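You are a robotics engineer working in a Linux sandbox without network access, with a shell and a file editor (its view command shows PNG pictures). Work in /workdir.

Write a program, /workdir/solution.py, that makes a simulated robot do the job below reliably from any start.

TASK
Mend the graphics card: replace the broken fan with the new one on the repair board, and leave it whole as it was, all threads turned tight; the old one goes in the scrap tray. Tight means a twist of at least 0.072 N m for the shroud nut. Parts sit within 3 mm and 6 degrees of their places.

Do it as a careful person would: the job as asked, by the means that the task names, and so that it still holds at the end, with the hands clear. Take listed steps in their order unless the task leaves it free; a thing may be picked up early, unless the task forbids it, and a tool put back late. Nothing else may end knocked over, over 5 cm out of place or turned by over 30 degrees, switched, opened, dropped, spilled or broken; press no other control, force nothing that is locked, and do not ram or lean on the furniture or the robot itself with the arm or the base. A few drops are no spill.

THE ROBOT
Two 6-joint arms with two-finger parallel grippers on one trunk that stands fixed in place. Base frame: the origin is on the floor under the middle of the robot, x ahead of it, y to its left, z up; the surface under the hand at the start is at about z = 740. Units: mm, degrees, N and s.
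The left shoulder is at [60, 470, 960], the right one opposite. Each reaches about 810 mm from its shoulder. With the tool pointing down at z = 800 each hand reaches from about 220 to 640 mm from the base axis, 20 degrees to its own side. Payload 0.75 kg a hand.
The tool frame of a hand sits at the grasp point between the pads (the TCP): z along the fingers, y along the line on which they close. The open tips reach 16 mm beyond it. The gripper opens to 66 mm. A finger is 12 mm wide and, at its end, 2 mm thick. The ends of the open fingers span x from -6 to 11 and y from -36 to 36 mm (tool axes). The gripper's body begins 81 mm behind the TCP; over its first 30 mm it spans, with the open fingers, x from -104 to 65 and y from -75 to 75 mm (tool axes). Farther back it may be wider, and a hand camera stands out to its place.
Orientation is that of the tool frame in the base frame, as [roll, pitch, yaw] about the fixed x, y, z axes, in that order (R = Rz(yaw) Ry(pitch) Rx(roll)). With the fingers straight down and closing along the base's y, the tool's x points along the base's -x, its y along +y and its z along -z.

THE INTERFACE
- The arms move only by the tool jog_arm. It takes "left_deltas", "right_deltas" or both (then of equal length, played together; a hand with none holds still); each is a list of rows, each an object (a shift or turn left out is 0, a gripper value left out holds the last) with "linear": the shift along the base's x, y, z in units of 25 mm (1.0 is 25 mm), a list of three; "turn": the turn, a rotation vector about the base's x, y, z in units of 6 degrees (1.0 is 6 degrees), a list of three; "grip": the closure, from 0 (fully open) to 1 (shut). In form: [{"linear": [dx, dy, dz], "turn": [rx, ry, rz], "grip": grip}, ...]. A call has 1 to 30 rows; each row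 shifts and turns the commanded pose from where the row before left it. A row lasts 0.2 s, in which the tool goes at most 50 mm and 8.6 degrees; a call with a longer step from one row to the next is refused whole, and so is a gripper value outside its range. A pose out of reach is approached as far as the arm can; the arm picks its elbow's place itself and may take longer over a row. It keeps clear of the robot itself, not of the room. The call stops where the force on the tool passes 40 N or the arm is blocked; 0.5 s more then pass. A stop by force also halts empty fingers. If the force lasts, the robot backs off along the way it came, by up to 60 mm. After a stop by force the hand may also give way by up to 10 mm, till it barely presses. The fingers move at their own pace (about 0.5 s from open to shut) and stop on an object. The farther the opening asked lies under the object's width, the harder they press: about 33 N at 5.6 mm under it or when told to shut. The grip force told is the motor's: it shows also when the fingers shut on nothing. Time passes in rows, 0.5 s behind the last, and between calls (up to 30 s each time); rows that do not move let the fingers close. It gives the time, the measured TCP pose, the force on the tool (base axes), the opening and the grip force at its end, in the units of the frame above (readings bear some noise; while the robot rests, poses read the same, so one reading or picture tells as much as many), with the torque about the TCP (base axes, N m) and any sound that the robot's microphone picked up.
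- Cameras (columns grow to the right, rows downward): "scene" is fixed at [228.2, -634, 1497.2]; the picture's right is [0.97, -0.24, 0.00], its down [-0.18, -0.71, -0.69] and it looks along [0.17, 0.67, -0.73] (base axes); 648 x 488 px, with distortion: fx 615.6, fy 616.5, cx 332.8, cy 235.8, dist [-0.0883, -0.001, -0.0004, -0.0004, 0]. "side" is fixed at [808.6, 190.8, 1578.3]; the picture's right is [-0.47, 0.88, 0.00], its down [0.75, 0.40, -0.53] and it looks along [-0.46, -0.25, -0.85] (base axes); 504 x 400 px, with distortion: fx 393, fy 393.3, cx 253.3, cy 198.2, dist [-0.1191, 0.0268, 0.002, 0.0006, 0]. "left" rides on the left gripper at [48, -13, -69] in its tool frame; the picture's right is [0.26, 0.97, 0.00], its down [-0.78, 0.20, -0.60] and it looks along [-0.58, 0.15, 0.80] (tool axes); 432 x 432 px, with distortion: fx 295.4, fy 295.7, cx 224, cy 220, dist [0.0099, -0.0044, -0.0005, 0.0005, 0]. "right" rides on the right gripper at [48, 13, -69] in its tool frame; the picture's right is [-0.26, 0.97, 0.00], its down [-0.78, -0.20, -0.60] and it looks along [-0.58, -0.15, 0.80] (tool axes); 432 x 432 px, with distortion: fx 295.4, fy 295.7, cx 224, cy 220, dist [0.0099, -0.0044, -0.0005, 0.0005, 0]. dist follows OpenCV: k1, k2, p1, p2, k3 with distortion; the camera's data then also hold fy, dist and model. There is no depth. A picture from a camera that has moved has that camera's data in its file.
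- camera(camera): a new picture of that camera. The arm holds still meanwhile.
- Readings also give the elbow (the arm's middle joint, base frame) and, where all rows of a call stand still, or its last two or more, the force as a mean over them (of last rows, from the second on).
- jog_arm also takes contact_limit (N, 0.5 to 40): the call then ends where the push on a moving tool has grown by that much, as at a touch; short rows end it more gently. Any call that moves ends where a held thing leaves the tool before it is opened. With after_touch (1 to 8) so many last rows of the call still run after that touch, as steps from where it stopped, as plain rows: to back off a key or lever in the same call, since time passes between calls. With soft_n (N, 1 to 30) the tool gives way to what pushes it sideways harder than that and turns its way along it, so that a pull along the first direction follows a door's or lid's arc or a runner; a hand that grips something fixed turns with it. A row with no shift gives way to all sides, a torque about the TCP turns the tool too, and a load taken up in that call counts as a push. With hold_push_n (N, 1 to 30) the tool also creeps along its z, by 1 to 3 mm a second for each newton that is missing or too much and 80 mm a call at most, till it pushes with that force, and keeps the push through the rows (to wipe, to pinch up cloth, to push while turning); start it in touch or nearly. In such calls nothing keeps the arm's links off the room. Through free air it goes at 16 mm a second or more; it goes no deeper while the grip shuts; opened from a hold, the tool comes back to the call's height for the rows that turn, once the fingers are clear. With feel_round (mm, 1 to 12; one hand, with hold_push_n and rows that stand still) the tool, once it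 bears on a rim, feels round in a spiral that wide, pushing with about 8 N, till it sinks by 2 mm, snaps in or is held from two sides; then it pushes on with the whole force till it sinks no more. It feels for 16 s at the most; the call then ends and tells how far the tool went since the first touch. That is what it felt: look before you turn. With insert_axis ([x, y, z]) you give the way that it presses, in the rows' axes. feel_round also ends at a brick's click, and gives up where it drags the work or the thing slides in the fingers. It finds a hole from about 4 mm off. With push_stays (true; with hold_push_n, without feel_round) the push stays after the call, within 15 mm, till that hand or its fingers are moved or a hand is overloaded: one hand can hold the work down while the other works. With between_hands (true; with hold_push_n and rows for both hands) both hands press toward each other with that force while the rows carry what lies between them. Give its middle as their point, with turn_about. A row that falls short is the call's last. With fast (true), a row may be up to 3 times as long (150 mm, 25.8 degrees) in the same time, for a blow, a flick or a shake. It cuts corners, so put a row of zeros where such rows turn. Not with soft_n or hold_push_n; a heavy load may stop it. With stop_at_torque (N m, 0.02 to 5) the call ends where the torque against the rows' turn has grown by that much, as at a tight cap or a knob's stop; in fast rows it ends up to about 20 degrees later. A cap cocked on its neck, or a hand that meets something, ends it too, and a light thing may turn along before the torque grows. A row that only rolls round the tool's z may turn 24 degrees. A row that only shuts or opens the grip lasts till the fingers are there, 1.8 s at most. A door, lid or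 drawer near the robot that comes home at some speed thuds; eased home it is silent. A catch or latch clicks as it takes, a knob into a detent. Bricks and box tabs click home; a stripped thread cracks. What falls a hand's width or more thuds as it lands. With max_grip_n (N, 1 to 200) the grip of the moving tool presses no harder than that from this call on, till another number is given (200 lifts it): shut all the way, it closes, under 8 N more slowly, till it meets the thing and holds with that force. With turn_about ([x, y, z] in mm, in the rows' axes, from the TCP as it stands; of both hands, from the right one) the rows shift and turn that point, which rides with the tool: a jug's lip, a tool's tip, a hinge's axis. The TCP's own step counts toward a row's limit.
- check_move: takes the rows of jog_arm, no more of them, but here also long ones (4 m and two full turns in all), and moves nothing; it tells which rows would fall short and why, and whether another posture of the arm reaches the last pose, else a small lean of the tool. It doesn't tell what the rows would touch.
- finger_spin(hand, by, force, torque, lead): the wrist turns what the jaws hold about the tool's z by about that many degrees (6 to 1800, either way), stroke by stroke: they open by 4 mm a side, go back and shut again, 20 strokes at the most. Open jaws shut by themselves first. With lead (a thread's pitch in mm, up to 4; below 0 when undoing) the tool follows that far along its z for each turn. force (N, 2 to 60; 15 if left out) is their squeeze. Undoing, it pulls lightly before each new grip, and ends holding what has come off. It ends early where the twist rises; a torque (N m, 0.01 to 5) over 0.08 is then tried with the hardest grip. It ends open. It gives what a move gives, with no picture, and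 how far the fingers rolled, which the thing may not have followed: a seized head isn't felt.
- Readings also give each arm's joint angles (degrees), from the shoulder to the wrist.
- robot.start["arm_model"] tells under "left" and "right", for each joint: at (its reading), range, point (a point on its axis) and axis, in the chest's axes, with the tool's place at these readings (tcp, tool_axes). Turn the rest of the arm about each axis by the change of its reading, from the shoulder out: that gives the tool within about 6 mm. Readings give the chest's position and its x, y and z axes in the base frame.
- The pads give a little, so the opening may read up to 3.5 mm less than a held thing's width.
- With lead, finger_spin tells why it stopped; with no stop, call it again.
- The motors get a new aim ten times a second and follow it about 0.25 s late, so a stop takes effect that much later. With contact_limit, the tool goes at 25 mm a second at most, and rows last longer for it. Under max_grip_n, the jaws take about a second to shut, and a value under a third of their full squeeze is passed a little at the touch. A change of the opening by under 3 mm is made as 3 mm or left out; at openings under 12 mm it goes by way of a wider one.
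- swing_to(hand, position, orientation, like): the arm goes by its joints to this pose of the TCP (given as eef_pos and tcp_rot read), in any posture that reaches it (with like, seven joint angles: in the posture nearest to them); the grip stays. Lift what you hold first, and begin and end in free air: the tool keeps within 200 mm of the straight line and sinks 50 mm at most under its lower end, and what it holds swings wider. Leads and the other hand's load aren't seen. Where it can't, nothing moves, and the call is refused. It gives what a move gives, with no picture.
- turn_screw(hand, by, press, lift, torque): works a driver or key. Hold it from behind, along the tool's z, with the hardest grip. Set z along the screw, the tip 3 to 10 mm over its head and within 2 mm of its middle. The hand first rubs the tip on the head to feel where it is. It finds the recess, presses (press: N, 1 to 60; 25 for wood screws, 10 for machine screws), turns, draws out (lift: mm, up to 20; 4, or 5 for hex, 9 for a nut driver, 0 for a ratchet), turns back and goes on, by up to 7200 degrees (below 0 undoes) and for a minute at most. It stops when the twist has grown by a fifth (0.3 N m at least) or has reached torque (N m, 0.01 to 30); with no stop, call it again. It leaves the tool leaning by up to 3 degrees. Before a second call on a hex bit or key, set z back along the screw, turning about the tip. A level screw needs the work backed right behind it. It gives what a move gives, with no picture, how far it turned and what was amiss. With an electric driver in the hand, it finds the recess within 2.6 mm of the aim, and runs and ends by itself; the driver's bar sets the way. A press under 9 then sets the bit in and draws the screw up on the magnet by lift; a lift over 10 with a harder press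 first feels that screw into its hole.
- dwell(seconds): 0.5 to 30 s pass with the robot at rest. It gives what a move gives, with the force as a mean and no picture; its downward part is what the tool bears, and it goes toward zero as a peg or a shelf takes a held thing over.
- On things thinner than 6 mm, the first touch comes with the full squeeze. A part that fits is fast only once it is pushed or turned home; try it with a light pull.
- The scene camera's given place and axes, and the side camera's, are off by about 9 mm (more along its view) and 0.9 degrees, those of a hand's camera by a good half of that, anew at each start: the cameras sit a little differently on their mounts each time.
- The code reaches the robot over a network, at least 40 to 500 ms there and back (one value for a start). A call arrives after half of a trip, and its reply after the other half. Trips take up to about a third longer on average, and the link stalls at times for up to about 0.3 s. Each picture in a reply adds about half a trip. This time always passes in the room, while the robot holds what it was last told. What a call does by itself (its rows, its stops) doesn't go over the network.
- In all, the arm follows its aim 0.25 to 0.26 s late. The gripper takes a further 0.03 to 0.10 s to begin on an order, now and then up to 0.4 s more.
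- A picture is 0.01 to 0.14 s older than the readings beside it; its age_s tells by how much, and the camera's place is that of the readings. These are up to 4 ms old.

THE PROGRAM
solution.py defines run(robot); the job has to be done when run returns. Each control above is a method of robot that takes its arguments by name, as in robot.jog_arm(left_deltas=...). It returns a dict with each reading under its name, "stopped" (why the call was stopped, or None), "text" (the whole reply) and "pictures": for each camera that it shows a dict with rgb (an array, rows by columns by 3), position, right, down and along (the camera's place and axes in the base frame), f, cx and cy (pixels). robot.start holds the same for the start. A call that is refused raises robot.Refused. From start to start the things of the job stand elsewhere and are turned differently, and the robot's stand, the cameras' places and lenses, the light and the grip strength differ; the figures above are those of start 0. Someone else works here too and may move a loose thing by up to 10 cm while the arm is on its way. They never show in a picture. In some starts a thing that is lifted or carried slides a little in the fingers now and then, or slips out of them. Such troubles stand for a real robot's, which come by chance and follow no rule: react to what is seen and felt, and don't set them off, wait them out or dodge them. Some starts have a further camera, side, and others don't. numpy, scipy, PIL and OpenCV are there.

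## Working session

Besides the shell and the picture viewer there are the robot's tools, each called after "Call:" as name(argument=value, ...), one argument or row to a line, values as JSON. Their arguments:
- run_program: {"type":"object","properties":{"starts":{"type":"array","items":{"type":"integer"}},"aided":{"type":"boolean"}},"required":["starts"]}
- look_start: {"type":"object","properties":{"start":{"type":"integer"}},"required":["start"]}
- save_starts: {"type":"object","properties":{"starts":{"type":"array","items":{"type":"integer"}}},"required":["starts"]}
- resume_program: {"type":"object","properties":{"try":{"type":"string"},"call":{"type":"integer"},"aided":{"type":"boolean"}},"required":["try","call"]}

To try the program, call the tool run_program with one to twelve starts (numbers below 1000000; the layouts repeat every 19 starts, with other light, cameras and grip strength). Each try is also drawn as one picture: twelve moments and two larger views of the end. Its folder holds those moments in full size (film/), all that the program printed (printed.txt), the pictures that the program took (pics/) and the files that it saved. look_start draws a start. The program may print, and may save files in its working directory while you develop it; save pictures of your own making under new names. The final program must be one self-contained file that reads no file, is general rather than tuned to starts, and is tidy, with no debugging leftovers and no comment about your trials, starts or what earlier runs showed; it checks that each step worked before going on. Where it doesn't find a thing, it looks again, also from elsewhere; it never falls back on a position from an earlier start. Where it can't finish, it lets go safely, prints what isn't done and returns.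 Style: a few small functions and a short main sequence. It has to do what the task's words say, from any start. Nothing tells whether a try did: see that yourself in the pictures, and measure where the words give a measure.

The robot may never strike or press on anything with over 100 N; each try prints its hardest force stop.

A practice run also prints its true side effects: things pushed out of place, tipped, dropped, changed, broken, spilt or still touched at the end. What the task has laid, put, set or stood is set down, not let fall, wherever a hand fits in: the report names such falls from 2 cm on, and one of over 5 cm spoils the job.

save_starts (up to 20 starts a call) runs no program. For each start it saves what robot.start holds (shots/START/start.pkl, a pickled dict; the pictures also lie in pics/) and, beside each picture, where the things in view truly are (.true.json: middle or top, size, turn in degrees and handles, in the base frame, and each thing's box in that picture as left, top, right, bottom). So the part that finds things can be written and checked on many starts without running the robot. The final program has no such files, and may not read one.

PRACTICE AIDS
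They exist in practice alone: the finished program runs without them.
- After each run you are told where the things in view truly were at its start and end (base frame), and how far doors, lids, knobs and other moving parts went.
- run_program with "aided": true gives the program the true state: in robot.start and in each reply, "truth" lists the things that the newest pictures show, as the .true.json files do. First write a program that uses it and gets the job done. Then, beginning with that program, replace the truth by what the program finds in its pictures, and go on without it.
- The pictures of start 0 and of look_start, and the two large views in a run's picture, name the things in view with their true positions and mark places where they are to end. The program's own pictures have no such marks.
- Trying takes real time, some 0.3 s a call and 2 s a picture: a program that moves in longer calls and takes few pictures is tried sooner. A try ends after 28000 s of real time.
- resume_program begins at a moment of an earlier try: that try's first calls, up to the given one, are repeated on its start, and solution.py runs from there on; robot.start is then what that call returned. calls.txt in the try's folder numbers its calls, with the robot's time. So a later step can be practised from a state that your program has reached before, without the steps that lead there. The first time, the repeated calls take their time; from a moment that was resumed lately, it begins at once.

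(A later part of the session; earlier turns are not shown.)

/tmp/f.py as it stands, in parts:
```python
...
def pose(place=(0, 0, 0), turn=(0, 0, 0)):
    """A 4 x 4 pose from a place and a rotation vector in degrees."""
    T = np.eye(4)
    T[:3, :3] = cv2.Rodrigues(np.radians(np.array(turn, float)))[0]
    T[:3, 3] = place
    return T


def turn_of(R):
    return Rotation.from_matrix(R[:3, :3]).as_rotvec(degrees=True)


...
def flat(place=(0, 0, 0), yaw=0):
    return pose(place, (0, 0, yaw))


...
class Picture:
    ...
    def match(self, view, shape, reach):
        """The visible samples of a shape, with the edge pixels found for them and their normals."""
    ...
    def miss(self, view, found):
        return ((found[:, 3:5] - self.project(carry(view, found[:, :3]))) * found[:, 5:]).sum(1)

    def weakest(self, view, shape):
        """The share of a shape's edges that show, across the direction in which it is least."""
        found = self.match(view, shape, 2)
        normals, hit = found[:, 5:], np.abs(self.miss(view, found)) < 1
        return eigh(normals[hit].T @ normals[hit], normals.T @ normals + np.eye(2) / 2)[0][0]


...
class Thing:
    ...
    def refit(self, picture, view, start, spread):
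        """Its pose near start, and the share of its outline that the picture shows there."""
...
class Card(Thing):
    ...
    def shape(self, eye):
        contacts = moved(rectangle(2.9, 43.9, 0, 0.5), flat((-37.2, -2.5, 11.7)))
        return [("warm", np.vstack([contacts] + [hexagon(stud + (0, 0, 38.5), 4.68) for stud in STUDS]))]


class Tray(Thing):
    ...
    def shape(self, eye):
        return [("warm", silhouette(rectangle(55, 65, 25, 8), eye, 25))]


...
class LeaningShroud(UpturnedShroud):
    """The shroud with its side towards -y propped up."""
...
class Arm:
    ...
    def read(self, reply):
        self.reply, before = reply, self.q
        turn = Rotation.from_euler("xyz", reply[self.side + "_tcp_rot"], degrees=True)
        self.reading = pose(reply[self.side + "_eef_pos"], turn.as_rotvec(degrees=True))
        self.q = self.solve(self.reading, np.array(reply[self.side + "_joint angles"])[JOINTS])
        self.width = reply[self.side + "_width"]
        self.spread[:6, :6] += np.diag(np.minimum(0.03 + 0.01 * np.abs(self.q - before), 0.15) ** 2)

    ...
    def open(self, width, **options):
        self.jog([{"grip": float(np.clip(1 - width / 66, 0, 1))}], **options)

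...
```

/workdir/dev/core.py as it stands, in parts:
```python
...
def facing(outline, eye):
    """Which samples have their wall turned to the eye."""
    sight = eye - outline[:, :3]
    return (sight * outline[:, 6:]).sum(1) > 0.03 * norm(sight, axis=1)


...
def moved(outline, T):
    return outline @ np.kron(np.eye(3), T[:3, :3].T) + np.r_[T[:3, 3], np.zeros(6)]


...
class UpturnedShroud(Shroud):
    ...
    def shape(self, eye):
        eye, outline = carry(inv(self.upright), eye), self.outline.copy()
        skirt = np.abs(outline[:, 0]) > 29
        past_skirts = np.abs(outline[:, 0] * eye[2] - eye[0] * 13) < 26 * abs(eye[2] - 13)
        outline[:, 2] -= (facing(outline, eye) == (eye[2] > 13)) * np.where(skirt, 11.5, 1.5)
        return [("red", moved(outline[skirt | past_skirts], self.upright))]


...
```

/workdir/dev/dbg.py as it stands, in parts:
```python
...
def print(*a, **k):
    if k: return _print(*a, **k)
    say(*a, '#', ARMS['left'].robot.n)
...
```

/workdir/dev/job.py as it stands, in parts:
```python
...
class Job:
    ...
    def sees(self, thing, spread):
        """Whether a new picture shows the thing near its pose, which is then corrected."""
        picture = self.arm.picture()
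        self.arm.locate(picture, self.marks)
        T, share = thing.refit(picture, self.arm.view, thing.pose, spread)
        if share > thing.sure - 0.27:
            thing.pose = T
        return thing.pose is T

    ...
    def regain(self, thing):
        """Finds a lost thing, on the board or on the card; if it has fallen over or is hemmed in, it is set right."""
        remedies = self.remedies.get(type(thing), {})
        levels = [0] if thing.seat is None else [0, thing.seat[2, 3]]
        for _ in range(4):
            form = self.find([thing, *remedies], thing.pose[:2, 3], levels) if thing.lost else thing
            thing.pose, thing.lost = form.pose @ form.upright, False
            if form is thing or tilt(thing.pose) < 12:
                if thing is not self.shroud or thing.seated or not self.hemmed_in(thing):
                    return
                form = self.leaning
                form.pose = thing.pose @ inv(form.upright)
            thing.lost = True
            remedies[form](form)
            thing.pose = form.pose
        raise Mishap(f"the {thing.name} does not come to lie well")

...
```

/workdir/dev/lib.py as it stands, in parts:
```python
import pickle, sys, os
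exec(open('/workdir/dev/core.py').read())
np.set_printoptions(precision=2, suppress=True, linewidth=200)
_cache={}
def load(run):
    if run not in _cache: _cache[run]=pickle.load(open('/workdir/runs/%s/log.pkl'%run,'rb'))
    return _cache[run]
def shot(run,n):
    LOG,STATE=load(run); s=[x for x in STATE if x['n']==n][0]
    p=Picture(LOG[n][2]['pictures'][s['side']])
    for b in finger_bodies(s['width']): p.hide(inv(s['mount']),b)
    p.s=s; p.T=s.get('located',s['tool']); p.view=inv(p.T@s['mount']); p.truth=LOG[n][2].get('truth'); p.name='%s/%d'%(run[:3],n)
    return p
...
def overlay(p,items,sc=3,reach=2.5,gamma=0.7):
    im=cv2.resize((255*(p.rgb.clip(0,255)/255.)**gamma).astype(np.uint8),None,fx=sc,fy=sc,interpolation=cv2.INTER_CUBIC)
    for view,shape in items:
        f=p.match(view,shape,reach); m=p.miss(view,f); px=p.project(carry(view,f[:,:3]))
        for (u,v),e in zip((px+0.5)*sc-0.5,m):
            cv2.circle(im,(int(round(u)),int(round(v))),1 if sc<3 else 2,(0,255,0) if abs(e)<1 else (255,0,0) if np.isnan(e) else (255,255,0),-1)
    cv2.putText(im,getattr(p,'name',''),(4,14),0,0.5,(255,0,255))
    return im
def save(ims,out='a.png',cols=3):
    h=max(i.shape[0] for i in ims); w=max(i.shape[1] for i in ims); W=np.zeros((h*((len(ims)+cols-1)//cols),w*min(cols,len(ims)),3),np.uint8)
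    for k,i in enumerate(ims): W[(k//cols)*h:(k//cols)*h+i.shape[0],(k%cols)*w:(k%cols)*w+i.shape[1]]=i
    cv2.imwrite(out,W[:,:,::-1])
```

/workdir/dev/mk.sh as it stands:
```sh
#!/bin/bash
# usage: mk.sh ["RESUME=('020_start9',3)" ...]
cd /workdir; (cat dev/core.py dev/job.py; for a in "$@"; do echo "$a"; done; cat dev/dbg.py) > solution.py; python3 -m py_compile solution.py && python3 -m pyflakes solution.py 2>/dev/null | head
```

```bash
cd /workdir && cut -c1-200 runs/071_start336/log.txt | head -5; cat > dev/t92.py <<'E'
exec(open('/workdir/dev/lib.py').read())
ims=[]
for run,ns in (('071_start336',None),('070_start345',[411])):
    LOG,STATE=load(run)
    for n in ns or [s['n'] for s in STATE if s['n']<=338]:
        p=shot(run,n); L=LeaningShroud('l'); name,V,share=p.s['fits'][-1]
        f=p.match(V,L.shape,2); hits=(np.abs(p.miss(V,f))<1).sum()
        print(run,n,name,share,'seen',len(f),'hits',hits,'of',sum(len(o) for _,o in L.shape(inv(V)[:3,3])),'weakest',p.weakest(V,L.shape),'tool z',p.T[:3,2])
        ims.append(overlay(p,[(V,L.shape)],1))
    _cache.clear()
save(ims,'/workdir/dev/o.png')
E
python3 dev/t92.py
```

```text
STEP 7 install shroud # 333 t 0 cpu 1
  locate right # 338 True 77 0.69 1 jump [-1.15  0.89 -2.79 -0.16  0.12  0.25]
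  refit leaning shroud # 338 0.59 by [-5.04 -2.22 -4.11  0.38  0.79  0.48] at [-74.35   4.09  -4.41] [(321, -78, 754, -89, 0)]
the leaning shroud is not where it was # 338
  refit shroud # 344 1.00 by [ 0.98  0.75 -0.19 -0.11 -0.2   0.72] at [-71.02   2.75  -0.19] [(321, -78, 754, -89, 0)]
071_start336 338 leaning shroud 0.5908564879606217 seen 203 hits 137 of 220 weakest 0.39085648796062167 tool z [-0.   -0.01 -1.  ]
070_start345 411 leaning shroud 0.6727272727272727 seen 90 hits 74 of 220 weakest 0.7731834309810839 tool z [ 0.43 -0.01 -0.9 ]
```

View /workdir/dev/o.png

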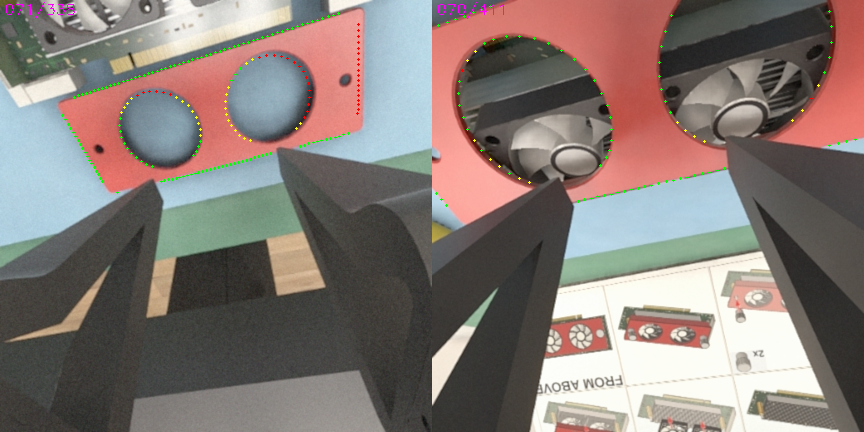

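```bash
cd /workdir && cat > dev/t93.py <<'E'
exec(open('/workdir/dev/lib.py').read())
def six(T): return np.r_[T[:3,3],turn_of(T)]
run='071_start336'; LOG,STATE=load(run); L=LeaningShroud('l')
for n in (338,351,364):
    p=shot(run,n); start=p.s['things']['leaning shroud']
    for sp in ((7,7,1.5,.7,.7,3),(7,7,3,2,2,3),(7,7,4,4,4,3)):
        T,share=L.refit(p,p.view,start,sp); T2,s2=L.refit(p,p.view,T,sp); print(n,sp,'%.2f'%share,six(inv(start)@T),'again %.2f'%s2,six(inv(start)@T2))
    print(p.s['errors'])
E
python3 dev/t93.py; grep "locate\|refit leaning shroud # \(351\|364\|377\)" runs/071_start336/log.txt | cut -c1-150 | head -7
```

```text
338 (7, 7, 1.5, 0.7, 0.7, 3) 0.59 [-5.04 -2.22 -4.11  0.38  0.79  0.48] again 0.59 [-5.25 -2.28 -4.51  0.51  0.86  0.44]
338 (7, 7, 3, 2, 2, 3) 0.64 [-4.81 -2.2  -4.15  0.8   1.23  0.38] again 0.64 [-4.84 -2.21 -4.25  0.89  1.28  0.37]
338 (7, 7, 4, 4, 4, 3) 0.63 [-4.39 -2.6  -4.74 -3.96  1.7   0.4 ] again 0.75 [-3.49 -0.37 -1.1   1.28  0.4   0.49]
[   1.02   -0.04   -0.7    -2.58   -0.87    1.6  -395.6    81.03 -749.33   -0.7 ]
351 (7, 7, 1.5, 0.7, 0.7, 3) 0.58 [-0.16 -0.15 -0.31 -0.19  0.2  -0.13] again 0.58 [-0.16 -0.16 -0.32 -0.24  0.22 -0.14]
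351 (7, 7, 3, 2, 2, 3) 0.58 [-0.16 -0.16 -0.32 -0.24  0.22 -0.14] again 0.58 [-0.16 -0.16 -0.32 -0.25  0.22 -0.14]
351 (7, 7, 4, 4, 4, 3) 0.58 [-0.16 -0.16 -0.32 -0.25  0.22 -0.14] again 0.58 [-0.16 -0.16 -0.32 -0.25  0.22 -0.14]
[   1.13    0.43   -0.6    -2.64   -1.05    1.49 -395.71   81.09 -749.51   -0.78]
364 (7, 7, 1.5, 0.7, 0.7, 3) 0.58 [-0.06 -0.05  0.57 -0.16  0.26 -0.01] again 0.58 [-0.06 -0.05  0.57 -0.19  0.27 -0.02]
364 (7, 7, 3, 2, 2, 3) 0.58 [-0.06 -0.05  0.57 -0.2   0.27 -0.02] again 0.58 [-0.06 -0.05  0.57 -0.2   0.27 -0.02]
364 (7, 7, 4, 4, 4, 3) 0.58 [-0.06 -0.05  0.57 -0.2   0.27 -0.02] again 0.58 [-0.06 -0.05  0.57 -0.2   0.27 -0.02]
[   1.13    0.43   -0.57   -2.59   -1.15    1.35 -395.55   80.82 -750.07   -0.8 ]
  locate right # 338 True 77 0.69 1 jump [-1.15  0.89 -2.79 -0.16  0.12  0.25]
  locate right # 349 True 102 0.83 1 jump [-0.21 -1.59 -1.79 -0.2   0.06 -0.08]
  locate right # 351 True 82 0.85 1 jump [ 0.67 -0.62 -0.15  0.07  0.01 -0.11]
  refit leaning shroud # 351 0.58 by [-0.16 -0.15 -0.31 -0.19  0.2  -0.13] at [-72.85   0.37  -3.22] [(321, -78, 754, -89, 0)]
  locate right # 362 True 89 0.77 1 jump [-0.48  0.45 -0.56  0.   -0.02  0.2 ]
  locate right # 364 True 83 0.86 1 jump [ 0.17 -0.46  0.65  0.06 -0.03 -0.19]
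  refit leaning shroud # 364 0.58 by [-0.06 -0.05  0.57 -0.16  0.26 -0.01] at [-72.79   0.28  -3.08] [(321, -78, 754, -89, 0)]
```

```bash
cd /workdir && python3 - <<'E'
s=open('dev/job.py').read()
old='''                form = self.leaning
                form.pose = thing.pose @ inv(form.upright)
'''
new='''                form = self.leaning   # as if it leaned on the card
                form.pose = thing.pose @ flat(yaw=-90 if thing.pose[:2, 0] @ thing.pose[:2, 3] > 0 else 90)
'''
assert old in s; s=s.replace(old,new)
old="        if share > thing.sure - 0.27:\n"
assert old in s; s=s.replace(old,"        if share > min(thing.sure - 0.27, 0.6):\n")
open('dev/job.py','w').write(s)
E
dev/mk.sh "RESUME=('070_start336',7)" "STOP=8"
```

```text
(no output)
```

Call:
resume_program(
  try="070_start336",
  call=333,
  aided=true,
)

```text
start 336: the program ran to its end; ended at 628 s after 77 calls; force stops 0; side effects: none; picture: runs/072_start336/film.png
truly, at the start (base frame, mm): fan shroud middle [393.0, -78.0, 783.0], turned -90.0 degrees; fan middle [460.0, 139.0, 754.0], turned 105.0 degrees; fan middle [393.0, -109.0, 780.0], turned -90.0 degrees; shroud nut middle [393.0, -9.0, 799.0], turned -90.0 degrees; shroud nut middle [393.0, -147.0, 799.0], turned -90.0 degrees; broken fan middle [393.0, -47.0, 780.0], turned -90.0 degrees; scrap tray top [453.0, -313.0, 752.0], turned -90.0 degrees; graphics card middle [389.0, -77.0, 777.0], turned -90.0 degrees; scrap tray middle [453.0, -313.0, 760.0], turned -90.0 degrees; repair board middle [413.0, -78.0, 752.0], turned -90.0 degrees; graphics card leaflet middle [741.0, -128.0, 873.0], turned -95.0 degrees
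truly, at the end (base frame, mm): fan shroud middle [394.0, -77.0, 783.0], turned -90.0 degrees; fan middle [394.0, -47.0, 780.0], turned 90.0 degrees; fan middle [394.0, -109.0, 780.0], turned -90.0 degrees; shroud nut middle [470.0, -61.0, 758.0], turned -106.0 degrees; shroud nut middle [392.0, -205.0, 758.0], turned -91.0 degrees; broken fan middle [454.0, -312.0, 758.0], turned -91.0 degrees; scrap tray top [453.0, -313.0, 752.0], turned -90.0 degrees; graphics card middle [389.0, -77.0, 777.0], turned -90.0 degrees; repair board middle [413.0, -78.0, 752.0], turned -90.0 degrees; scrap tray middle [453.0, -313.0, 760.0], turned -90.0 degrees; graphics card leaflet middle [741.0, -128.0, 873.0], turned -95.0 degrees
the leaning shroud is not where it was # 340
```

```bash
cd /workdir && grep -v "locate\|upturned" runs/072_start336/log.txt | cut -c1-150 | awk '!s[$1 $2 $3 $4 $5]++' | head -16; sed -i "s/(('071_start336',None),('070_start345',\[411\]))/(('072_start336',[338,340]),)/" dev/t92.py; python3 dev/t92.py
```

```text
STEP 7 install shroud # 333 t 0 cpu 0
  refit leaning shroud # 338 0.67 by [ 0.56 -0.49 -0.92  0.06 -0.    0.08] at [-71.63  -0.35  -1.19] [(321, -78, 754, -89, 0)]
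  refit leaning shroud # 340 0.59 by [-1.17 -1.   -2.34  0.4   0.83  0.02] at [-70.61  -1.52  -3.52] [(321, -78, 754, -89, 0)]
the leaning shroud is not where it was # 340
  refit shroud # 346 1.00 by [ 0.24 -0.   -1.74 -0.5  -0.01  0.58] at [-71.76  -2.    -1.74] [(321, -78, 754, -89, 0)]
  refit leaning shroud # 346 1.00 by [-0.02 -0.25 -1.78  0.    0.42  0.83] at [-71.75  -2.02  -1.78] [(321, -78, 754, -89, 0)]
  refit shroud # 348 1.00 by [ 0.02  0.34  1.18  0.27 -0.43  0.01] at [-71.74  -1.65  -0.56] [(321, -78, 754, -89, 0)]
  refit leaning shroud # 351 0.84 by [ 0.91  0.48 -0.72 -0.32 -0.2   0.48] at [-72.23  -0.74  -1.29] [(321, -78, 754, -89, 0)]
  refit leaning shroud # 354 0.95 by [ 0.32  0.27  0.32  0.08 -0.18 -0.32] at [-72.51  -0.43  -0.98] [(321, -78, 754, -89, 0)]
  refit leaning shroud # 357 0.86 by [ 0.04 -0.21 -0.22  0.    0.19 -0.06] at [-72.3   -0.39  -1.19] [(321, -78, 754, -89, 0)]
  held  leaning shroud # 360 0.80 by [ 0.1   0.    0.22  0.1  -0.06  0.  ] [(321, -78, 754, -89, 0)]
  tips leaning shroud 4.1 sank [0.3  0.41 0.42]
  spot leaning shroud [-90.   0.]
  held  leaning shroud # 363 0.93 by [-0.2  -0.08 -0.31 -0.21  0.05  0.04] [(322, -78, 795, -89, 1)]
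  held  leaning shroud # 365 0.93 by [ 0.02 -0.02  0.03 -0.07 -0.03  0.01] [(301, -77, 797, -89, 1)]
pressed right # 366 load [-91.87  -0.72   0.74  -0.02   0.13  90.6 ] roll 54.4 w 15.2 z 770.6 F [0.0, -0.5, 2.7] 0.0 [(302, -78, 757, -89, 1)]
072_start336 338 leaning shroud 0.6682926829268293 seen 205 hits 136 of 224 weakest 0.5851149793466751 tool z [-0.01 -0.01 -1.  ]
072_start336 340 leaning shroud 0.5929198240350482 seen 168 hits 110 of 214 weakest 0.39291982403504816 tool z [-0.   -0.01 -1.  ]
```

View /workdir/dev/o.png

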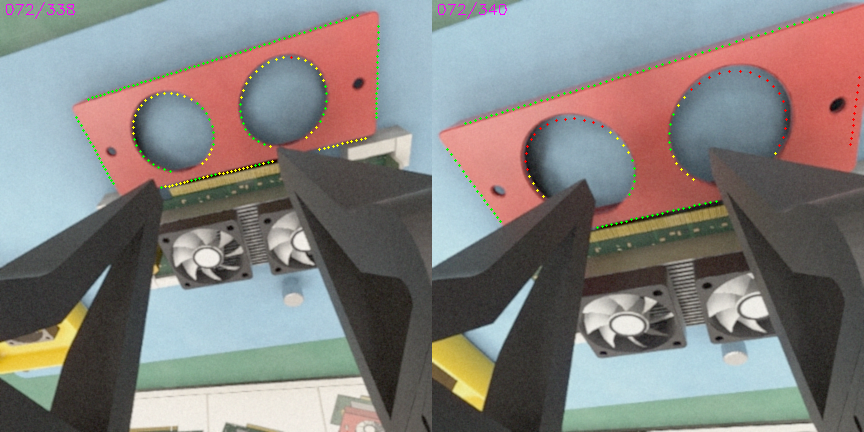

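```bash
cd /workdir && python3 - <<'E'
s=open('dev/core.py').read()
old='''        outline[:, 2] -= (facing(outline, eye) == (eye[2] > 13)) * np.where(skirt, 11.5, 1.5)
        return [("red", moved(outline[skirt | past_skirts], self.upright))]
'''
new='''        grazed = facing(outline, eye) & (abs(eye[0]) < 29 + 0.3 * eye[2])
        outline[:, 2] -= (facing(outline, eye) == (eye[2] > 13)) * np.where(skirt, 11.5, 1.5)
        return [("red", moved(outline[np.where(skirt, ~grazed, past_skirts)], self.upright))]
'''
assert old in s; open('dev/core.py','w').write(s.replace(old,new))
E
cat > dev/t94.py <<'E'
exec(open('/workdir/dev/lib.py').read())
L=LeaningShroud('l')
for run in ('071_start336','072_start336','070_start345','070_start343','070_start339','070_start337','070_start364','068_start330','068_start342'):
    LOG,STATE=load(run); out=[]
    for s in STATE:
        f=[x for x in s['fits'] if x[0]=='leaning shroud']
        if len(f)==1 and not s['load']:
            p=shot(run,s['n']); start=inv(p.view)@f[0][1]
            T,share=L.refit(p,p.view,start,(4,4,3,2,2,3)); out.append('%.2f>%.2f'%(f[0][2],share))
    print(run,*out); _cache.clear()
E
python3 dev/t94.py
```

```text
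071_start336 0.59>1.00 0.71>1.00 0.58>0.90 0.72>1.00 0.58>0.90 0.72>1.00 0.57>0.89 0.71>1.00 0.59>0.89 0.72>1.00 0.60>0.93 0.72>1.00 0.60>0.90 0.72>1.00 0.58>0.90
072_start336 0.67>1.00 0.59>0.93 0.84>1.00 0.95>0.95 0.86>0.85
070_start345 1.00>1.00 0.80>0.80 0.70>0.69 0.53>0.82 1.00>1.00 0.89>0.89 0.67>0.68 1.00>1.00 0.87>0.89 0.69>0.71 0.68>0.83
070_start343 0.99>0.99 0.98>0.99 0.92>0.92 0.90>0.87 0.95>0.95
070_start339 0.91>0.91 0.97>0.96 0.85>0.84 0.82>0.80
070_start337 1.00>1.00 1.00>1.00 0.96>0.96 0.92>0.91
070_start364 1.00>1.00 0.83>0.83 0.77>0.80 0.56>0.83
068_start330 1.00>1.00 1.00>1.00 0.96>0.96 0.89>0.91 0.90>0.90 0.99>1.00 0.93>0.95 0.90>0.89
068_start342 0.96>1.00 1.00>1.00 0.89>0.89 0.80>0.79
```

```bash
cd /workdir && cp dev/core.py dev/core_v19.py && cp dev/job.py dev/job_v19.py && cat dev/core.py dev/job.py > solution.py && python3 -m py_compile solution.py && cp solution.py dev/final_073.py && awk 'length>120{print FNR": "length}' solution.py; wc -l solution.py; grep -n "^import\|^from\|print(\|DEV\|truth" solution.py
```

```text
1299 solution.py
7:from contextlib import suppress
8:from itertools import product
10:import cv2
11:import numpy as np
12:from numpy.linalg import inv, norm
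13:from scipy.linalg import eigh
14:from scipy.ndimage import gaussian_filter1d, map_coordinates, maximum_filter1d
15:from scipy.spatial.transform import Rotation
1284:                print(mishap)
1297:            print("not done:", step.__name__.replace("_", " "), *(thing.name for thing in things))
```

Call:
run_program(
  starts=[412,413,414,415,416,417,418,419,420,421,422,423],
)

```text
start 412: the program ran to its end; ended at 1098 s after 611 calls; force stops 0; side effects: none; picture: runs/073_start412/film.png
truly, at the start (base frame, mm): fan shroud middle [393.0, -78.0, 783.0], turned -90.0 degrees; fan middle [460.0, 139.0, 754.0], turned 105.0 degrees; fan middle [393.0, -109.0, 780.0], turned -90.0 degrees; shroud nut middle [393.0, -9.0, 799.0], turned -90.0 degrees; shroud nut middle [393.0, -147.0, 799.0], turned -90.0 degrees; broken fan middle [393.0, -47.0, 780.0], turned -90.0 degrees; scrap tray top [453.0, -313.0, 752.0], turned -90.0 degrees; graphics card middle [389.0, -77.0, 777.0], turned -90.0 degrees; scrap tray middle [453.0, -313.0, 760.0], turned -90.0 degrees; repair board middle [413.0, -78.0, 752.0], turned -90.0 degrees; graphics card leaflet middle [741.0, -128.0, 873.0], turned -95.0 degrees
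truly, at the end (base frame, mm): fan shroud middle [393.0, -80.0, 783.0], turned -91.0 degrees; fan middle [393.0, -49.0, 780.0], turned 90.0 degrees; fan middle [393.0, -111.0, 780.0], turned -90.0 degrees; shroud nut middle [393.0, -10.0, 799.0], turned -112.0 degrees; shroud nut middle [392.0, -148.0, 799.0], turned -105.0 degrees; broken fan middle [454.0, -313.0, 758.0], turned -90.0 degrees; scrap tray top [453.0, -314.0, 752.0], turned -90.0 degrees; scrap tray middle [453.0, -314.0, 760.0], turned -90.0 degrees; graphics card middle [388.0, -78.0, 777.0], turned -90.0 degrees; repair board middle [412.0, -79.0, 752.0], turned -90.0 degrees; yellow plug middle [562.0, -777.0, 745.0], turned -90.0 degrees

start 413: the program ran to its end; ended at 1013 s after 650 calls; force stops 0; side effects: none; picture: runs/073_start413/film.png
truly, at the start (base frame, mm): fan shroud middle [393.0, 22.0, 783.0], turned -90.0 degrees; fan middle [312.0, 219.0, 754.0], turned -142.0 degrees; fan middle [393.0, -9.0, 780.0], turned -90.0 degrees; shroud nut middle [393.0, 91.0, 799.0], turned -90.0 degrees; shroud nut middle [393.0, -47.0, 799.0], turned -90.0 degrees; broken fan middle [393.0, 53.0, 780.0], turned -90.0 degrees; scrap tray top [453.0, -213.0, 752.0], turned -90.0 degrees; graphics card middle [389.0, 23.0, 777.0], turned -90.0 degrees; scrap tray middle [453.0, -213.0, 760.0], turned -90.0 degrees; repair board middle [413.0, 22.0, 752.0], turned -90.0 degrees; graphics card leaflet middle [711.0, 21.0, 873.0], turned -87.0 degrees
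truly, at the end (base frame, mm): fan shroud middle [394.0, 21.0, 783.0], turned -90.0 degrees; fan middle [394.0, 53.0, 780.0], turned 179.0 degrees; fan middle [393.0, -9.0, 780.0], turned -90.0 degrees; shroud nut middle [393.0, 91.0, 799.0], turned 171.0 degrees; shroud nut middle [393.0, -47.0, 799.0], turned -112.0 degrees; broken fan middle [456.0, -211.0, 758.0], turned -90.0 degrees; scrap tray top [453.0, -213.0, 752.0], turned -90.0 degrees; scrap tray middle [453.0, -213.0, 760.0], turned -90.0 degrees; graphics card middle [389.0, 23.0, 777.0], turned -90.0 degrees; repair board middle [413.0, 22.0, 752.0], turned -90.0 degrees
the fingers took the broken fan too high, or too near what lies under it

start 414: the program ran to its end; ended at 849 s after 587 calls; force stops 0; side effects: none; picture: runs/073_start414/film.png
truly, at the start (base frame, mm): fan shroud middle [343.0, 22.0, 783.0], turned -90.0 degrees; fan middle [379.0, 263.0, 754.0], turned -80.0 degrees; fan middle [343.0, -9.0, 780.0], turned -90.0 degrees; shroud nut middle [343.0, 91.0, 799.0], turned -90.0 degrees; shroud nut middle [343.0, -47.0, 799.0], turned -90.0 degrees; broken fan middle [343.0, 53.0, 780.0], turned -90.0 degrees; scrap tray top [403.0, -213.0, 752.0], turned -90.0 degrees; scrap tray middle [403.0, -213.0, 760.0], turned -90.0 degrees; graphics card middle [339.0, 23.0, 777.0], turned -90.0 degrees; repair board middle [363.0, 22.0, 752.0], turned -90.0 degrees; graphics card leaflet middle [651.0, 148.0, 873.0], turned -85.0 degrees
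truly, at the end (base frame, mm): fan shroud middle [343.0, 22.0, 783.0], turned -90.0 degrees; fan middle [343.0, 53.0, 780.0], turned -90.0 degrees; fan middle [343.0, -8.0, 780.0], turned -90.0 degrees; shroud nut middle [343.0, 91.0, 799.0], turned 175.0 degrees; shroud nut middle [343.0, -47.0, 799.0], turned -116.0 degrees; broken fan middle [402.0, -211.0, 758.0], turned -90.0 degrees; scrap tray top [403.0, -213.0, 752.0], turned -90.0 degrees; scrap tray middle [403.0, -213.0, 760.0], turned -90.0 degrees; graphics card leaflet middle [651.0, 148.0, 873.0], turned -85.0 degrees; graphics card middle [339.0, 23.0, 777.0], turned -90.0 degrees; repair board middle [363.0, 22.0, 752.0], turned -90.0 degrees; yellow plug middle [513.0, -677.0, 745.0], turned -90.0 degrees

start 415: the program ran to its end; ended at 1251 s after 671 calls; force stops 0; side effects: none; picture: runs/073_start415/film.png
truly, at the start (base frame, mm): fan shroud middle [393.0, -28.0, 783.0], turned -90.0 degrees; fan middle [324.0, 187.0, 754.0], turned -175.0 degrees; fan middle [393.0, -59.0, 780.0], turned -90.0 degrees; shroud nut middle [393.0, 41.0, 799.0], turned -90.0 degrees; shroud nut middle [393.0, -97.0, 799.0], turned -90.0 degrees; broken fan middle [393.0, 3.0, 780.0], turned -90.0 degrees; scrap tray top [453.0, -263.0, 752.0], turned -90.0 degrees; graphics card middle [389.0, -27.0, 777.0], turned -90.0 degrees; repair board middle [413.0, -28.0, 752.0], turned -90.0 degrees; scrap tray middle [453.0, -263.0, 760.0], turned -90.0 degrees; graphics card leaflet middle [717.0, -15.0, 873.0], turned -87.0 degrees
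truly, at the end (base frame, mm): fan shroud middle [393.0, -27.0, 783.0], turned -91.0 degrees; fan middle [394.0, 4.0, 780.0], turned 180.0 degrees; fan middle [393.0, -58.0, 780.0], turned -90.0 degrees; shroud nut middle [394.0, 41.0, 799.0], turned -173.0 degrees; shroud nut middle [393.0, -97.0, 799.0], turned -113.0 degrees; broken fan middle [456.0, -262.0, 758.0], turned -90.0 degrees; scrap tray top [453.0, -263.0, 752.0], turned -90.0 degrees; scrap tray middle [453.0, -263.0, 760.0], turned -90.0 degrees; graphics card middle [389.0, -27.0, 777.0], turned -90.0 degrees; repair board middle [413.0, -28.0, 752.0], turned -90.0 degrees; yellow plug middle [562.0, -727.0, 745.0], turned -90.0 degrees
the right arm does not get to its aim

start 416: the program ran to its end; ended at 870 s after 599 calls; force stops 0; side effects: none; picture: runs/073_start416/film.png
truly, at the start (base frame, mm): fan shroud middle [343.0, 22.0, 783.0], turned -90.0 degrees; fan middle [297.0, 249.0, 754.0], turned 96.0 degrees; fan middle [343.0, -9.0, 780.0], turned -90.0 degrees; shroud nut middle [343.0, 91.0, 799.0], turned -90.0 degrees; shroud nut middle [343.0, -47.0, 799.0], turned -90.0 degrees; broken fan middle [343.0, 53.0, 780.0], turned -90.0 degrees; scrap tray top [403.0, -213.0, 752.0], turned -90.0 degrees; graphics card middle [339.0, 23.0, 777.0], turned -90.0 degrees; scrap tray middle [403.0, -213.0, 760.0], turned -90.0 degrees; repair board middle [363.0, 22.0, 752.0], turned -90.0 degrees; graphics card leaflet middle [650.0, -80.0, 873.0], turned -87.0 degrees
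truly, at the end (base frame, mm): fan shroud middle [344.0, 21.0, 783.0], turned -90.0 degrees; fan middle [343.0, 52.0, 780.0], turned 90.0 degrees; fan middle [343.0, -10.0, 780.0], turned -90.0 degrees; shroud nut middle [343.0, 91.0, 799.0], turned 177.0 degrees; shroud nut middle [343.0, -47.0, 799.0], turned -128.0 degrees; broken fan middle [405.0, -212.0, 758.0], turned -90.0 degrees; scrap tray top [403.0, -214.0, 752.0], turned -90.0 degrees; scrap tray middle [403.0, -214.0, 760.0], turned -90.0 degrees; graphics card middle [339.0, 23.0, 777.0], turned -90.0 degrees; graphics card leaflet middle [650.0, -80.0, 873.0], turned -87.0 degrees; repair board middle [363.0, 21.0, 752.0], turned -90.0 degrees; yellow plug middle [512.0, -677.0, 745.0], turned -90.0 degrees

start 417: the program ran to its end; ended at 1048 s after 662 calls; force stops 0; side effects: none; picture: runs/073_start417/film.png
truly, at the start (base frame, mm): fan shroud middle [393.0, 72.0, 783.0], turned -90.0 degrees; fan middle [398.0, 269.0, 754.0], turned -97.0 degrees; fan middle [393.0, 41.0, 780.0], turned -90.0 degrees; shroud nut middle [393.0, 141.0, 799.0], turned -90.0 degrees; shroud nut middle [393.0, 3.0, 799.0], turned -90.0 degrees; broken fan middle [393.0, 103.0, 780.0], turned -90.0 degrees; scrap tray top [453.0, -163.0, 752.0], turned -90.0 degrees; graphics card middle [389.0, 73.0, 777.0], turned -90.0 degrees; scrap tray middle [453.0, -163.0, 760.0], turned -90.0 degrees; repair board middle [413.0, 72.0, 752.0], turned -90.0 degrees; graphics card leaflet middle [697.0, 120.0, 873.0], turned -86.0 degrees
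truly, at the end (base frame, mm): fan shroud middle [392.0, 72.0, 783.0], turned -90.0 degrees; fan middle [392.0, 103.0, 780.0], turned -90.0 degrees; fan middle [392.0, 42.0, 780.0], turned -90.0 degrees; shroud nut middle [392.0, 142.0, 799.0], turned 148.0 degrees; shroud nut middle [392.0, 4.0, 799.0], turned -177.0 degrees; broken fan middle [453.0, -161.0, 758.0], turned -90.0 degrees; scrap tray top [453.0, -162.0, 752.0], turned -90.0 degrees; scrap tray middle [453.0, -162.0, 760.0], turned -90.0 degrees; graphics card middle [388.0, 74.0, 777.0], turned -90.0 degrees; repair board middle [413.0, 73.0, 752.0], turned -90.0 degrees; graphics card leaflet middle [697.0, 120.0, 873.0], turned -86.0 degrees; yellow plug middle [562.0, -627.0, 745.0], turned -90.0 degrees

start 418: the program ran to its end; ended at 1256 s after 648 calls; force stops 0; side effects: none; picture: runs/073_start418/film.png
truly, at the start (base frame, mm): fan shroud middle [443.0, -28.0, 783.0], turned -90.0 degrees; fan middle [350.0, 172.0, 754.0], turned 0.0 degrees; fan middle [443.0, -59.0, 780.0], turned -90.0 degrees; shroud nut middle [443.0, 41.0, 799.0], turned -90.0 degrees; shroud nut middle [443.0, -97.0, 799.0], turned -90.0 degrees; broken fan middle [443.0, 3.0, 780.0], turned -90.0 degrees; scrap tray top [503.0, -263.0, 752.0], turned -90.0 degrees; graphics card middle [439.0, -27.0, 777.0], turned -90.0 degrees; scrap tray middle [503.0, -263.0, 760.0], turned -90.0 degrees; repair board middle [463.0, -28.0, 752.0], turned -90.0 degrees; graphics card leaflet middle [744.0, 26.0, 873.0], turned -86.0 degrees
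truly, at the end (base frame, mm): fan shroud middle [444.0, -26.0, 783.0], turned -90.0 degrees; fan middle [444.0, 4.0, 780.0], turned 0.0 degrees; fan middle [444.0, -58.0, 780.0], turned -90.0 degrees; shroud nut middle [443.0, 42.0, 799.0], turned 169.0 degrees; shroud nut middle [443.0, -96.0, 799.0], turned -93.0 degrees; broken fan middle [505.0, -261.0, 758.0], turned -90.0 degrees; scrap tray top [503.0, -262.0, 752.0], turned -90.0 degrees; scrap tray middle [503.0, -262.0, 760.0], turned -90.0 degrees; graphics card middle [439.0, -26.0, 777.0], turned -90.0 degrees; repair board middle [463.0, -28.0, 752.0], turned -90.0 degrees; graphics card leaflet middle [744.0, 26.0, 873.0], turned -86.0 degrees; yellow plug middle [613.0, -727.0, 745.0], turned -90.0 degrees

start 419: the program ran to its end; ended at 963 s after 632 calls; force stops 0; side effects: none; picture: runs/073_start419/film.png
truly, at the start (base frame, mm): fan shroud middle [393.0, -28.0, 783.0], turned -90.0 degrees; fan middle [314.0, 160.0, 754.0], turned 169.0 degrees; fan middle [393.0, -59.0, 780.0], turned -90.0 degrees; shroud nut middle [393.0, 41.0, 799.0], turned -90.0 degrees; shroud nut middle [393.0, -97.0, 799.0], turned -90.0 degrees; broken fan middle [393.0, 3.0, 780.0], turned -90.0 degrees; scrap tray top [453.0, -263.0, 752.0], turned -90.0 degrees; graphics card middle [389.0, -27.0, 777.0], turned -90.0 degrees; scrap tray middle [453.0, -263.0, 760.0], turned -90.0 degrees; repair board middle [413.0, -28.0, 752.0], turned -90.0 degrees
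truly, at the end (base frame, mm): fan shroud middle [393.0, -26.0, 783.0], turned -90.0 degrees; fan middle [393.0, 4.0, 780.0], turned 180.0 degrees; fan middle [392.0, -58.0, 780.0], turned -90.0 degrees; shroud nut middle [392.0, 42.0, 799.0], turned 172.0 degrees; shroud nut middle [393.0, -96.0, 799.0], turned -120.0 degrees; broken fan middle [453.0, -260.0, 758.0], turned -91.0 degrees; scrap tray top [453.0, -262.0, 752.0], turned -90.0 degrees; scrap tray middle [453.0, -262.0, 760.0], turned -90.0 degrees; graphics card middle [389.0, -26.0, 777.0], turned -90.0 degrees; repair board middle [413.0, -27.0, 752.0], turned -90.0 degrees; yellow plug middle [563.0, -727.0, 745.0], turned -90.0 degrees
the shroud is not where it was

start 420: the program ran to its end; ended at 1003 s after 608 calls; force stops 0; side effects: none; picture: runs/073_start420/film.png
truly, at the start (base frame, mm): fan shroud middle [343.0, -128.0, 783.0], turned -90.0 degrees; fan middle [296.0, 137.0, 754.0], turned -26.0 degrees; fan middle [343.0, -159.0, 780.0], turned -90.0 degrees; shroud nut middle [343.0, -59.0, 799.0], turned -90.0 degrees; shroud nut middle [343.0, -197.0, 799.0], turned -90.0 degrees; broken fan middle [343.0, -97.0, 780.0], turned -90.0 degrees; scrap tray top [403.0, -363.0, 752.0], turned -90.0 degrees; graphics card middle [339.0, -127.0, 777.0], turned -90.0 degrees; repair board middle [363.0, -128.0, 752.0], turned -90.0 degrees; scrap tray middle [403.0, -363.0, 760.0], turned -90.0 degrees; graphics card leaflet middle [658.0, -157.0, 873.0], turned -86.0 degrees
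truly, at the end (base frame, mm): fan shroud middle [343.0, -128.0, 783.0], turned -90.0 degrees; fan middle [343.0, -97.0, 780.0], turned -1.0 degrees; fan middle [343.0, -160.0, 780.0], turned -90.0 degrees; shroud nut middle [343.0, -59.0, 799.0], turned -118.0 degrees; shroud nut middle [343.0, -197.0, 799.0], turned -107.0 degrees; broken fan middle [403.0, -366.0, 758.0], turned -90.0 degrees; scrap tray top [403.0, -363.0, 752.0], turned -90.0 degrees; scrap tray middle [403.0, -363.0, 760.0], turned -90.0 degrees; graphics card middle [339.0, -127.0, 777.0], turned -90.0 degrees; repair board middle [363.0, -128.0, 752.0], turned -90.0 degrees; yellow plug middle [512.0, -827.0, 745.0], turned -90.0 degrees; graphics card leaflet middle [658.0, -157.0, 873.0], turned -86.0 degrees

start 421: the program ran to its end; ended at 1096 s after 617 calls; force stops 0; side effects: none; picture: runs/073_start421/film.png
truly, at the start (base frame, mm): fan shroud middle [443.0, -28.0, 783.0], turned -90.0 degrees; fan middle [371.0, 229.0, 754.0], turned -86.0 degrees; fan middle [443.0, -59.0, 780.0], turned -90.0 degrees; shroud nut middle [443.0, 41.0, 799.0], turned -90.0 degrees; shroud nut middle [443.0, -97.0, 799.0], turned -90.0 degrees; broken fan middle [443.0, 3.0, 780.0], turned -90.0 degrees; scrap tray top [503.0, -263.0, 752.0], turned -90.0 degrees; scrap tray middle [503.0, -263.0, 760.0], turned -90.0 degrees; graphics card middle [439.0, -27.0, 777.0], turned -90.0 degrees; repair board middle [463.0, -28.0, 752.0], turned -90.0 degrees
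truly, at the end (base frame, mm): fan shroud middle [444.0, -28.0, 783.0], turned -90.0 degrees; fan middle [443.0, 3.0, 780.0], turned -90.0 degrees; fan middle [443.0, -58.0, 780.0], turned -90.0 degrees; shroud nut middle [443.0, 41.0, 799.0], turned 153.0 degrees; shroud nut middle [444.0, -97.0, 799.0], turned -113.0 degrees; broken fan middle [503.0, -263.0, 758.0], turned -90.0 degrees; scrap tray top [503.0, -263.0, 752.0], turned -90.0 degrees; scrap tray middle [503.0, -263.0, 760.0], turned -90.0 degrees; graphics card middle [439.0, -27.0, 777.0], turned -90.0 degrees; repair board middle [463.0, -28.0, 752.0], turned -90.0 degrees; yellow plug middle [612.0, -727.0, 745.0], turned -90.0 degrees

start 422: the program ran to its end; ended at 898 s after 629 calls; force stops 0; side effects: none; picture: runs/073_start422/film.png
truly, at the start (base frame, mm): fan shroud middle [393.0, 72.0, 783.0], turned -90.0 degrees; fan middle [391.0, 295.0, 754.0], turned 53.0 degrees; fan middle [393.0, 41.0, 780.0], turned -90.0 degrees; shroud nut middle [393.0, 141.0, 799.0], turned -90.0 degrees; shroud nut middle [393.0, 3.0, 799.0], turned -90.0 degrees; broken fan middle [393.0, 103.0, 780.0], turned -90.0 degrees; scrap tray top [453.0, -163.0, 752.0], turned -90.0 degrees; scrap tray middle [453.0, -163.0, 760.0], turned -90.0 degrees; graphics card middle [389.0, 73.0, 777.0], turned -90.0 degrees; repair board middle [413.0, 72.0, 752.0], turned -90.0 degrees; graphics card leaflet middle [729.0, -24.0, 873.0], turned -79.0 degrees
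truly, at the end (base frame, mm): fan shroud middle [392.0, 73.0, 783.0], turned -90.0 degrees; fan middle [392.0, 104.0, 780.0], turned 90.0 degrees; fan middle [392.0, 42.0, 780.0], turned -90.0 degrees; shroud nut middle [393.0, 142.0, 799.0], turned 152.0 degrees; shroud nut middle [392.0, 4.0, 799.0], turned -176.0 degrees; broken fan middle [455.0, -161.0, 758.0], turned -89.0 degrees; scrap tray top [453.0, -162.0, 752.0], turned -90.0 degrees; scrap tray middle [453.0, -162.0, 760.0], turned -90.0 degrees; graphics card middle [389.0, 74.0, 777.0], turned -90.0 degrees; repair board middle [413.0, 73.0, 752.0], turned -90.0 degrees; graphics card leaflet middle [729.0, -24.0, 873.0], turned -79.0 degrees; yellow plug middle [562.0, -627.0, 745.0], turned -90.0 degrees

start 423: the program ran to its end; ended at 966 s after 633 calls; force stops 0; side effects: none; picture: runs/073_start423/film.png
truly, at the start (base frame, mm): fan shroud middle [393.0, 22.0, 783.0], turned -90.0 degrees; fan middle [391.0, 253.0, 754.0], turned 130.0 degrees; fan middle [393.0, -9.0, 780.0], turned -90.0 degrees; shroud nut middle [393.0, 91.0, 799.0], turned -90.0 degrees; shroud nut middle [393.0, -47.0, 799.0], turned -90.0 degrees; broken fan middle [393.0, 53.0, 780.0], turned -90.0 degrees; scrap tray top [453.0, -213.0, 752.0], turned -90.0 degrees; scrap tray middle [453.0, -213.0, 760.0], turned -90.0 degrees; graphics card middle [389.0, 23.0, 777.0], turned -90.0 degrees; repair board middle [413.0, 22.0, 752.0], turned -90.0 degrees
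truly, at the end (base frame, mm): fan shroud middle [394.0, 21.0, 783.0], turned -90.0 degrees; fan middle [393.0, 52.0, 780.0], turned 90.0 degrees; fan middle [393.0, -10.0, 780.0], turned -90.0 degrees; shroud nut middle [393.0, 91.0, 799.0], turned 163.0 degrees; shroud nut middle [393.0, -47.0, 799.0], turned -115.0 degrees; broken fan middle [456.0, -211.0, 758.0], turned -90.0 degrees; scrap tray top [453.0, -214.0, 752.0], turned -90.0 degrees; scrap tray middle [453.0, -214.0, 760.0], turned -90.0 degrees; graphics card middle [389.0, 23.0, 777.0], turned -90.0 degrees; repair board middle [413.0, 21.0, 752.0], turned -90.0 degrees; yellow plug middle [562.0, -677.0, 745.0], turned -90.0 degrees
the shroud is not where it was
```

View /workdir/runs/073_start415/film.png

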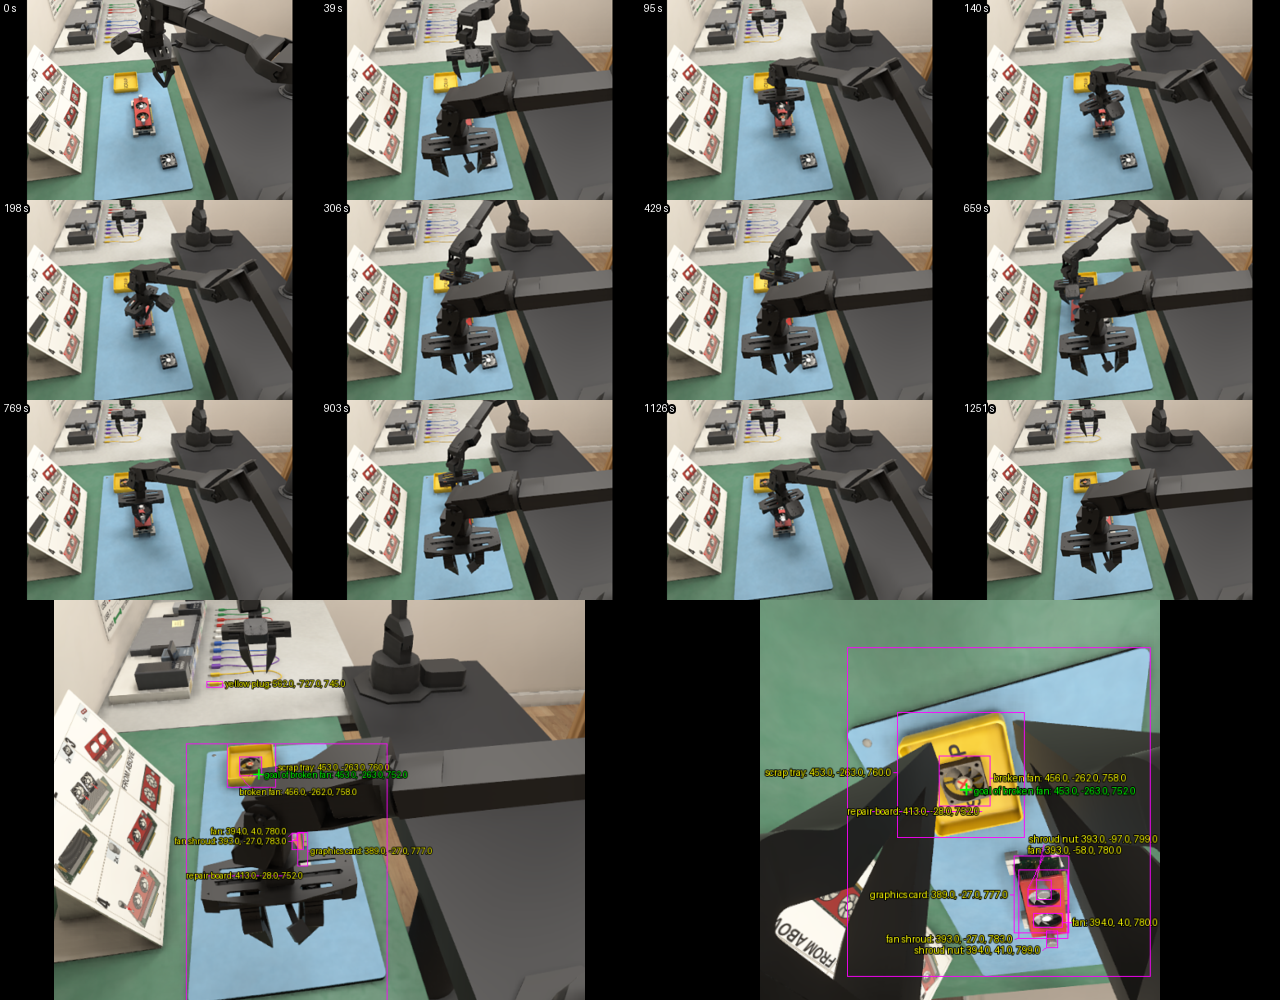

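```bash
cd /workdir && for s in 415 419 423; do echo "== $s"; grep -n swing runs/073_start$s/calls.txt | cut -d: -f2 | tr '\n' ';'; echo; awk '{if (NR>1 && $2-t>6) printf "%s(%s,%.0f) ", $1,$4,$2-t; t=$2}' runs/073_start$s/calls.txt; echo; done; ls runs/073_start415/pics | head -4; ls runs/073_start415/pics | wc -l
```

```text
== 415
1 2.5 s swing_to;6 10.7 s swing_to;589 1062.4 s swing_to;669 1245.4 s swing_to;
48(jog_arm,11) 525(jog_arm,11) 534(jog_arm,8) 541(jog_arm,9) 549(jog_arm,9) 557(jog_arm,8) 566(jog_arm,8) 575(jog_arm,12) 607(jog_arm,7) 616(jog_arm,7) 624(jog_arm,7) 632(jog_arm,7) 640(jog_arm,7) 647(jog_arm,7) 655(jog_arm,7) 
== 419
1 2.4 s swing_to;6 7.6 s swing_to;546 797.4 s swing_to;630 958.8 s swing_to;
48(jog_arm,10) 51(jog_arm,10) 345(jog_arm,12) 483(jog_arm,11) 490(jog_arm,10) 499(jog_arm,11) 507(jog_arm,10) 516(jog_arm,10) 526(jog_arm,10) 533(jog_arm,11) 565(jog_arm,7) 573(jog_arm,8) 582(jog_arm,7) 591(jog_arm,7) 600(jog_arm,9) 607(jog_arm,9) 616(jog_arm,8) 
== 423
1 2.4 s swing_to;6 7.6 s swing_to;554 796.1 s swing_to;631 961.9 s swing_to;
47(jog_arm,11) 350(jog_arm,11) 490(jog_arm,10) 499(jog_arm,9) 507(jog_arm,7) 514(jog_arm,9) 522(jog_arm,7) 531(jog_arm,7) 541(jog_arm,7) 573(jog_arm,8) 580(jog_arm,9) 587(jog_arm,10) 596(jog_arm,7) 603(jog_arm,9) 610(jog_arm,11) 617(jog_arm,9) 
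000_left.json
000_left.png
000_right.json
000_right.png
216
```

```bash
cd /workdir && python3 - <<'E'
import glob,cv2,numpy as np
rows=[]
for s,c in ((419,345),(423,350)):
    cams=[int(l.split()[0]) for l in open(f'runs/073_start{s}/calls.txt') if 'camera' in l]
    fs=[f for f in sorted(glob.glob(f'runs/073_start{s}/pics/*.png')) if '/000_' not in f]
    k=max(i for i,n in enumerate(cams) if n<c); print(s,len(cams),len(fs),cams[k-3:k+2])
    rows.append(np.hstack([cv2.putText(cv2.resize(cv2.imread(fs[i]),(260,260)),f'{s} {cams[i]}',(4,14),0,.5,(255,0,255),2) for i in range(k-3,k+2)]))
cv2.imwrite('dev/o.png',np.vstack(rows))
E
```

```text
419 106 106 [326, 333, 338, 344, 346]
423 105 105 [335, 341, 343, 349, 351]
```

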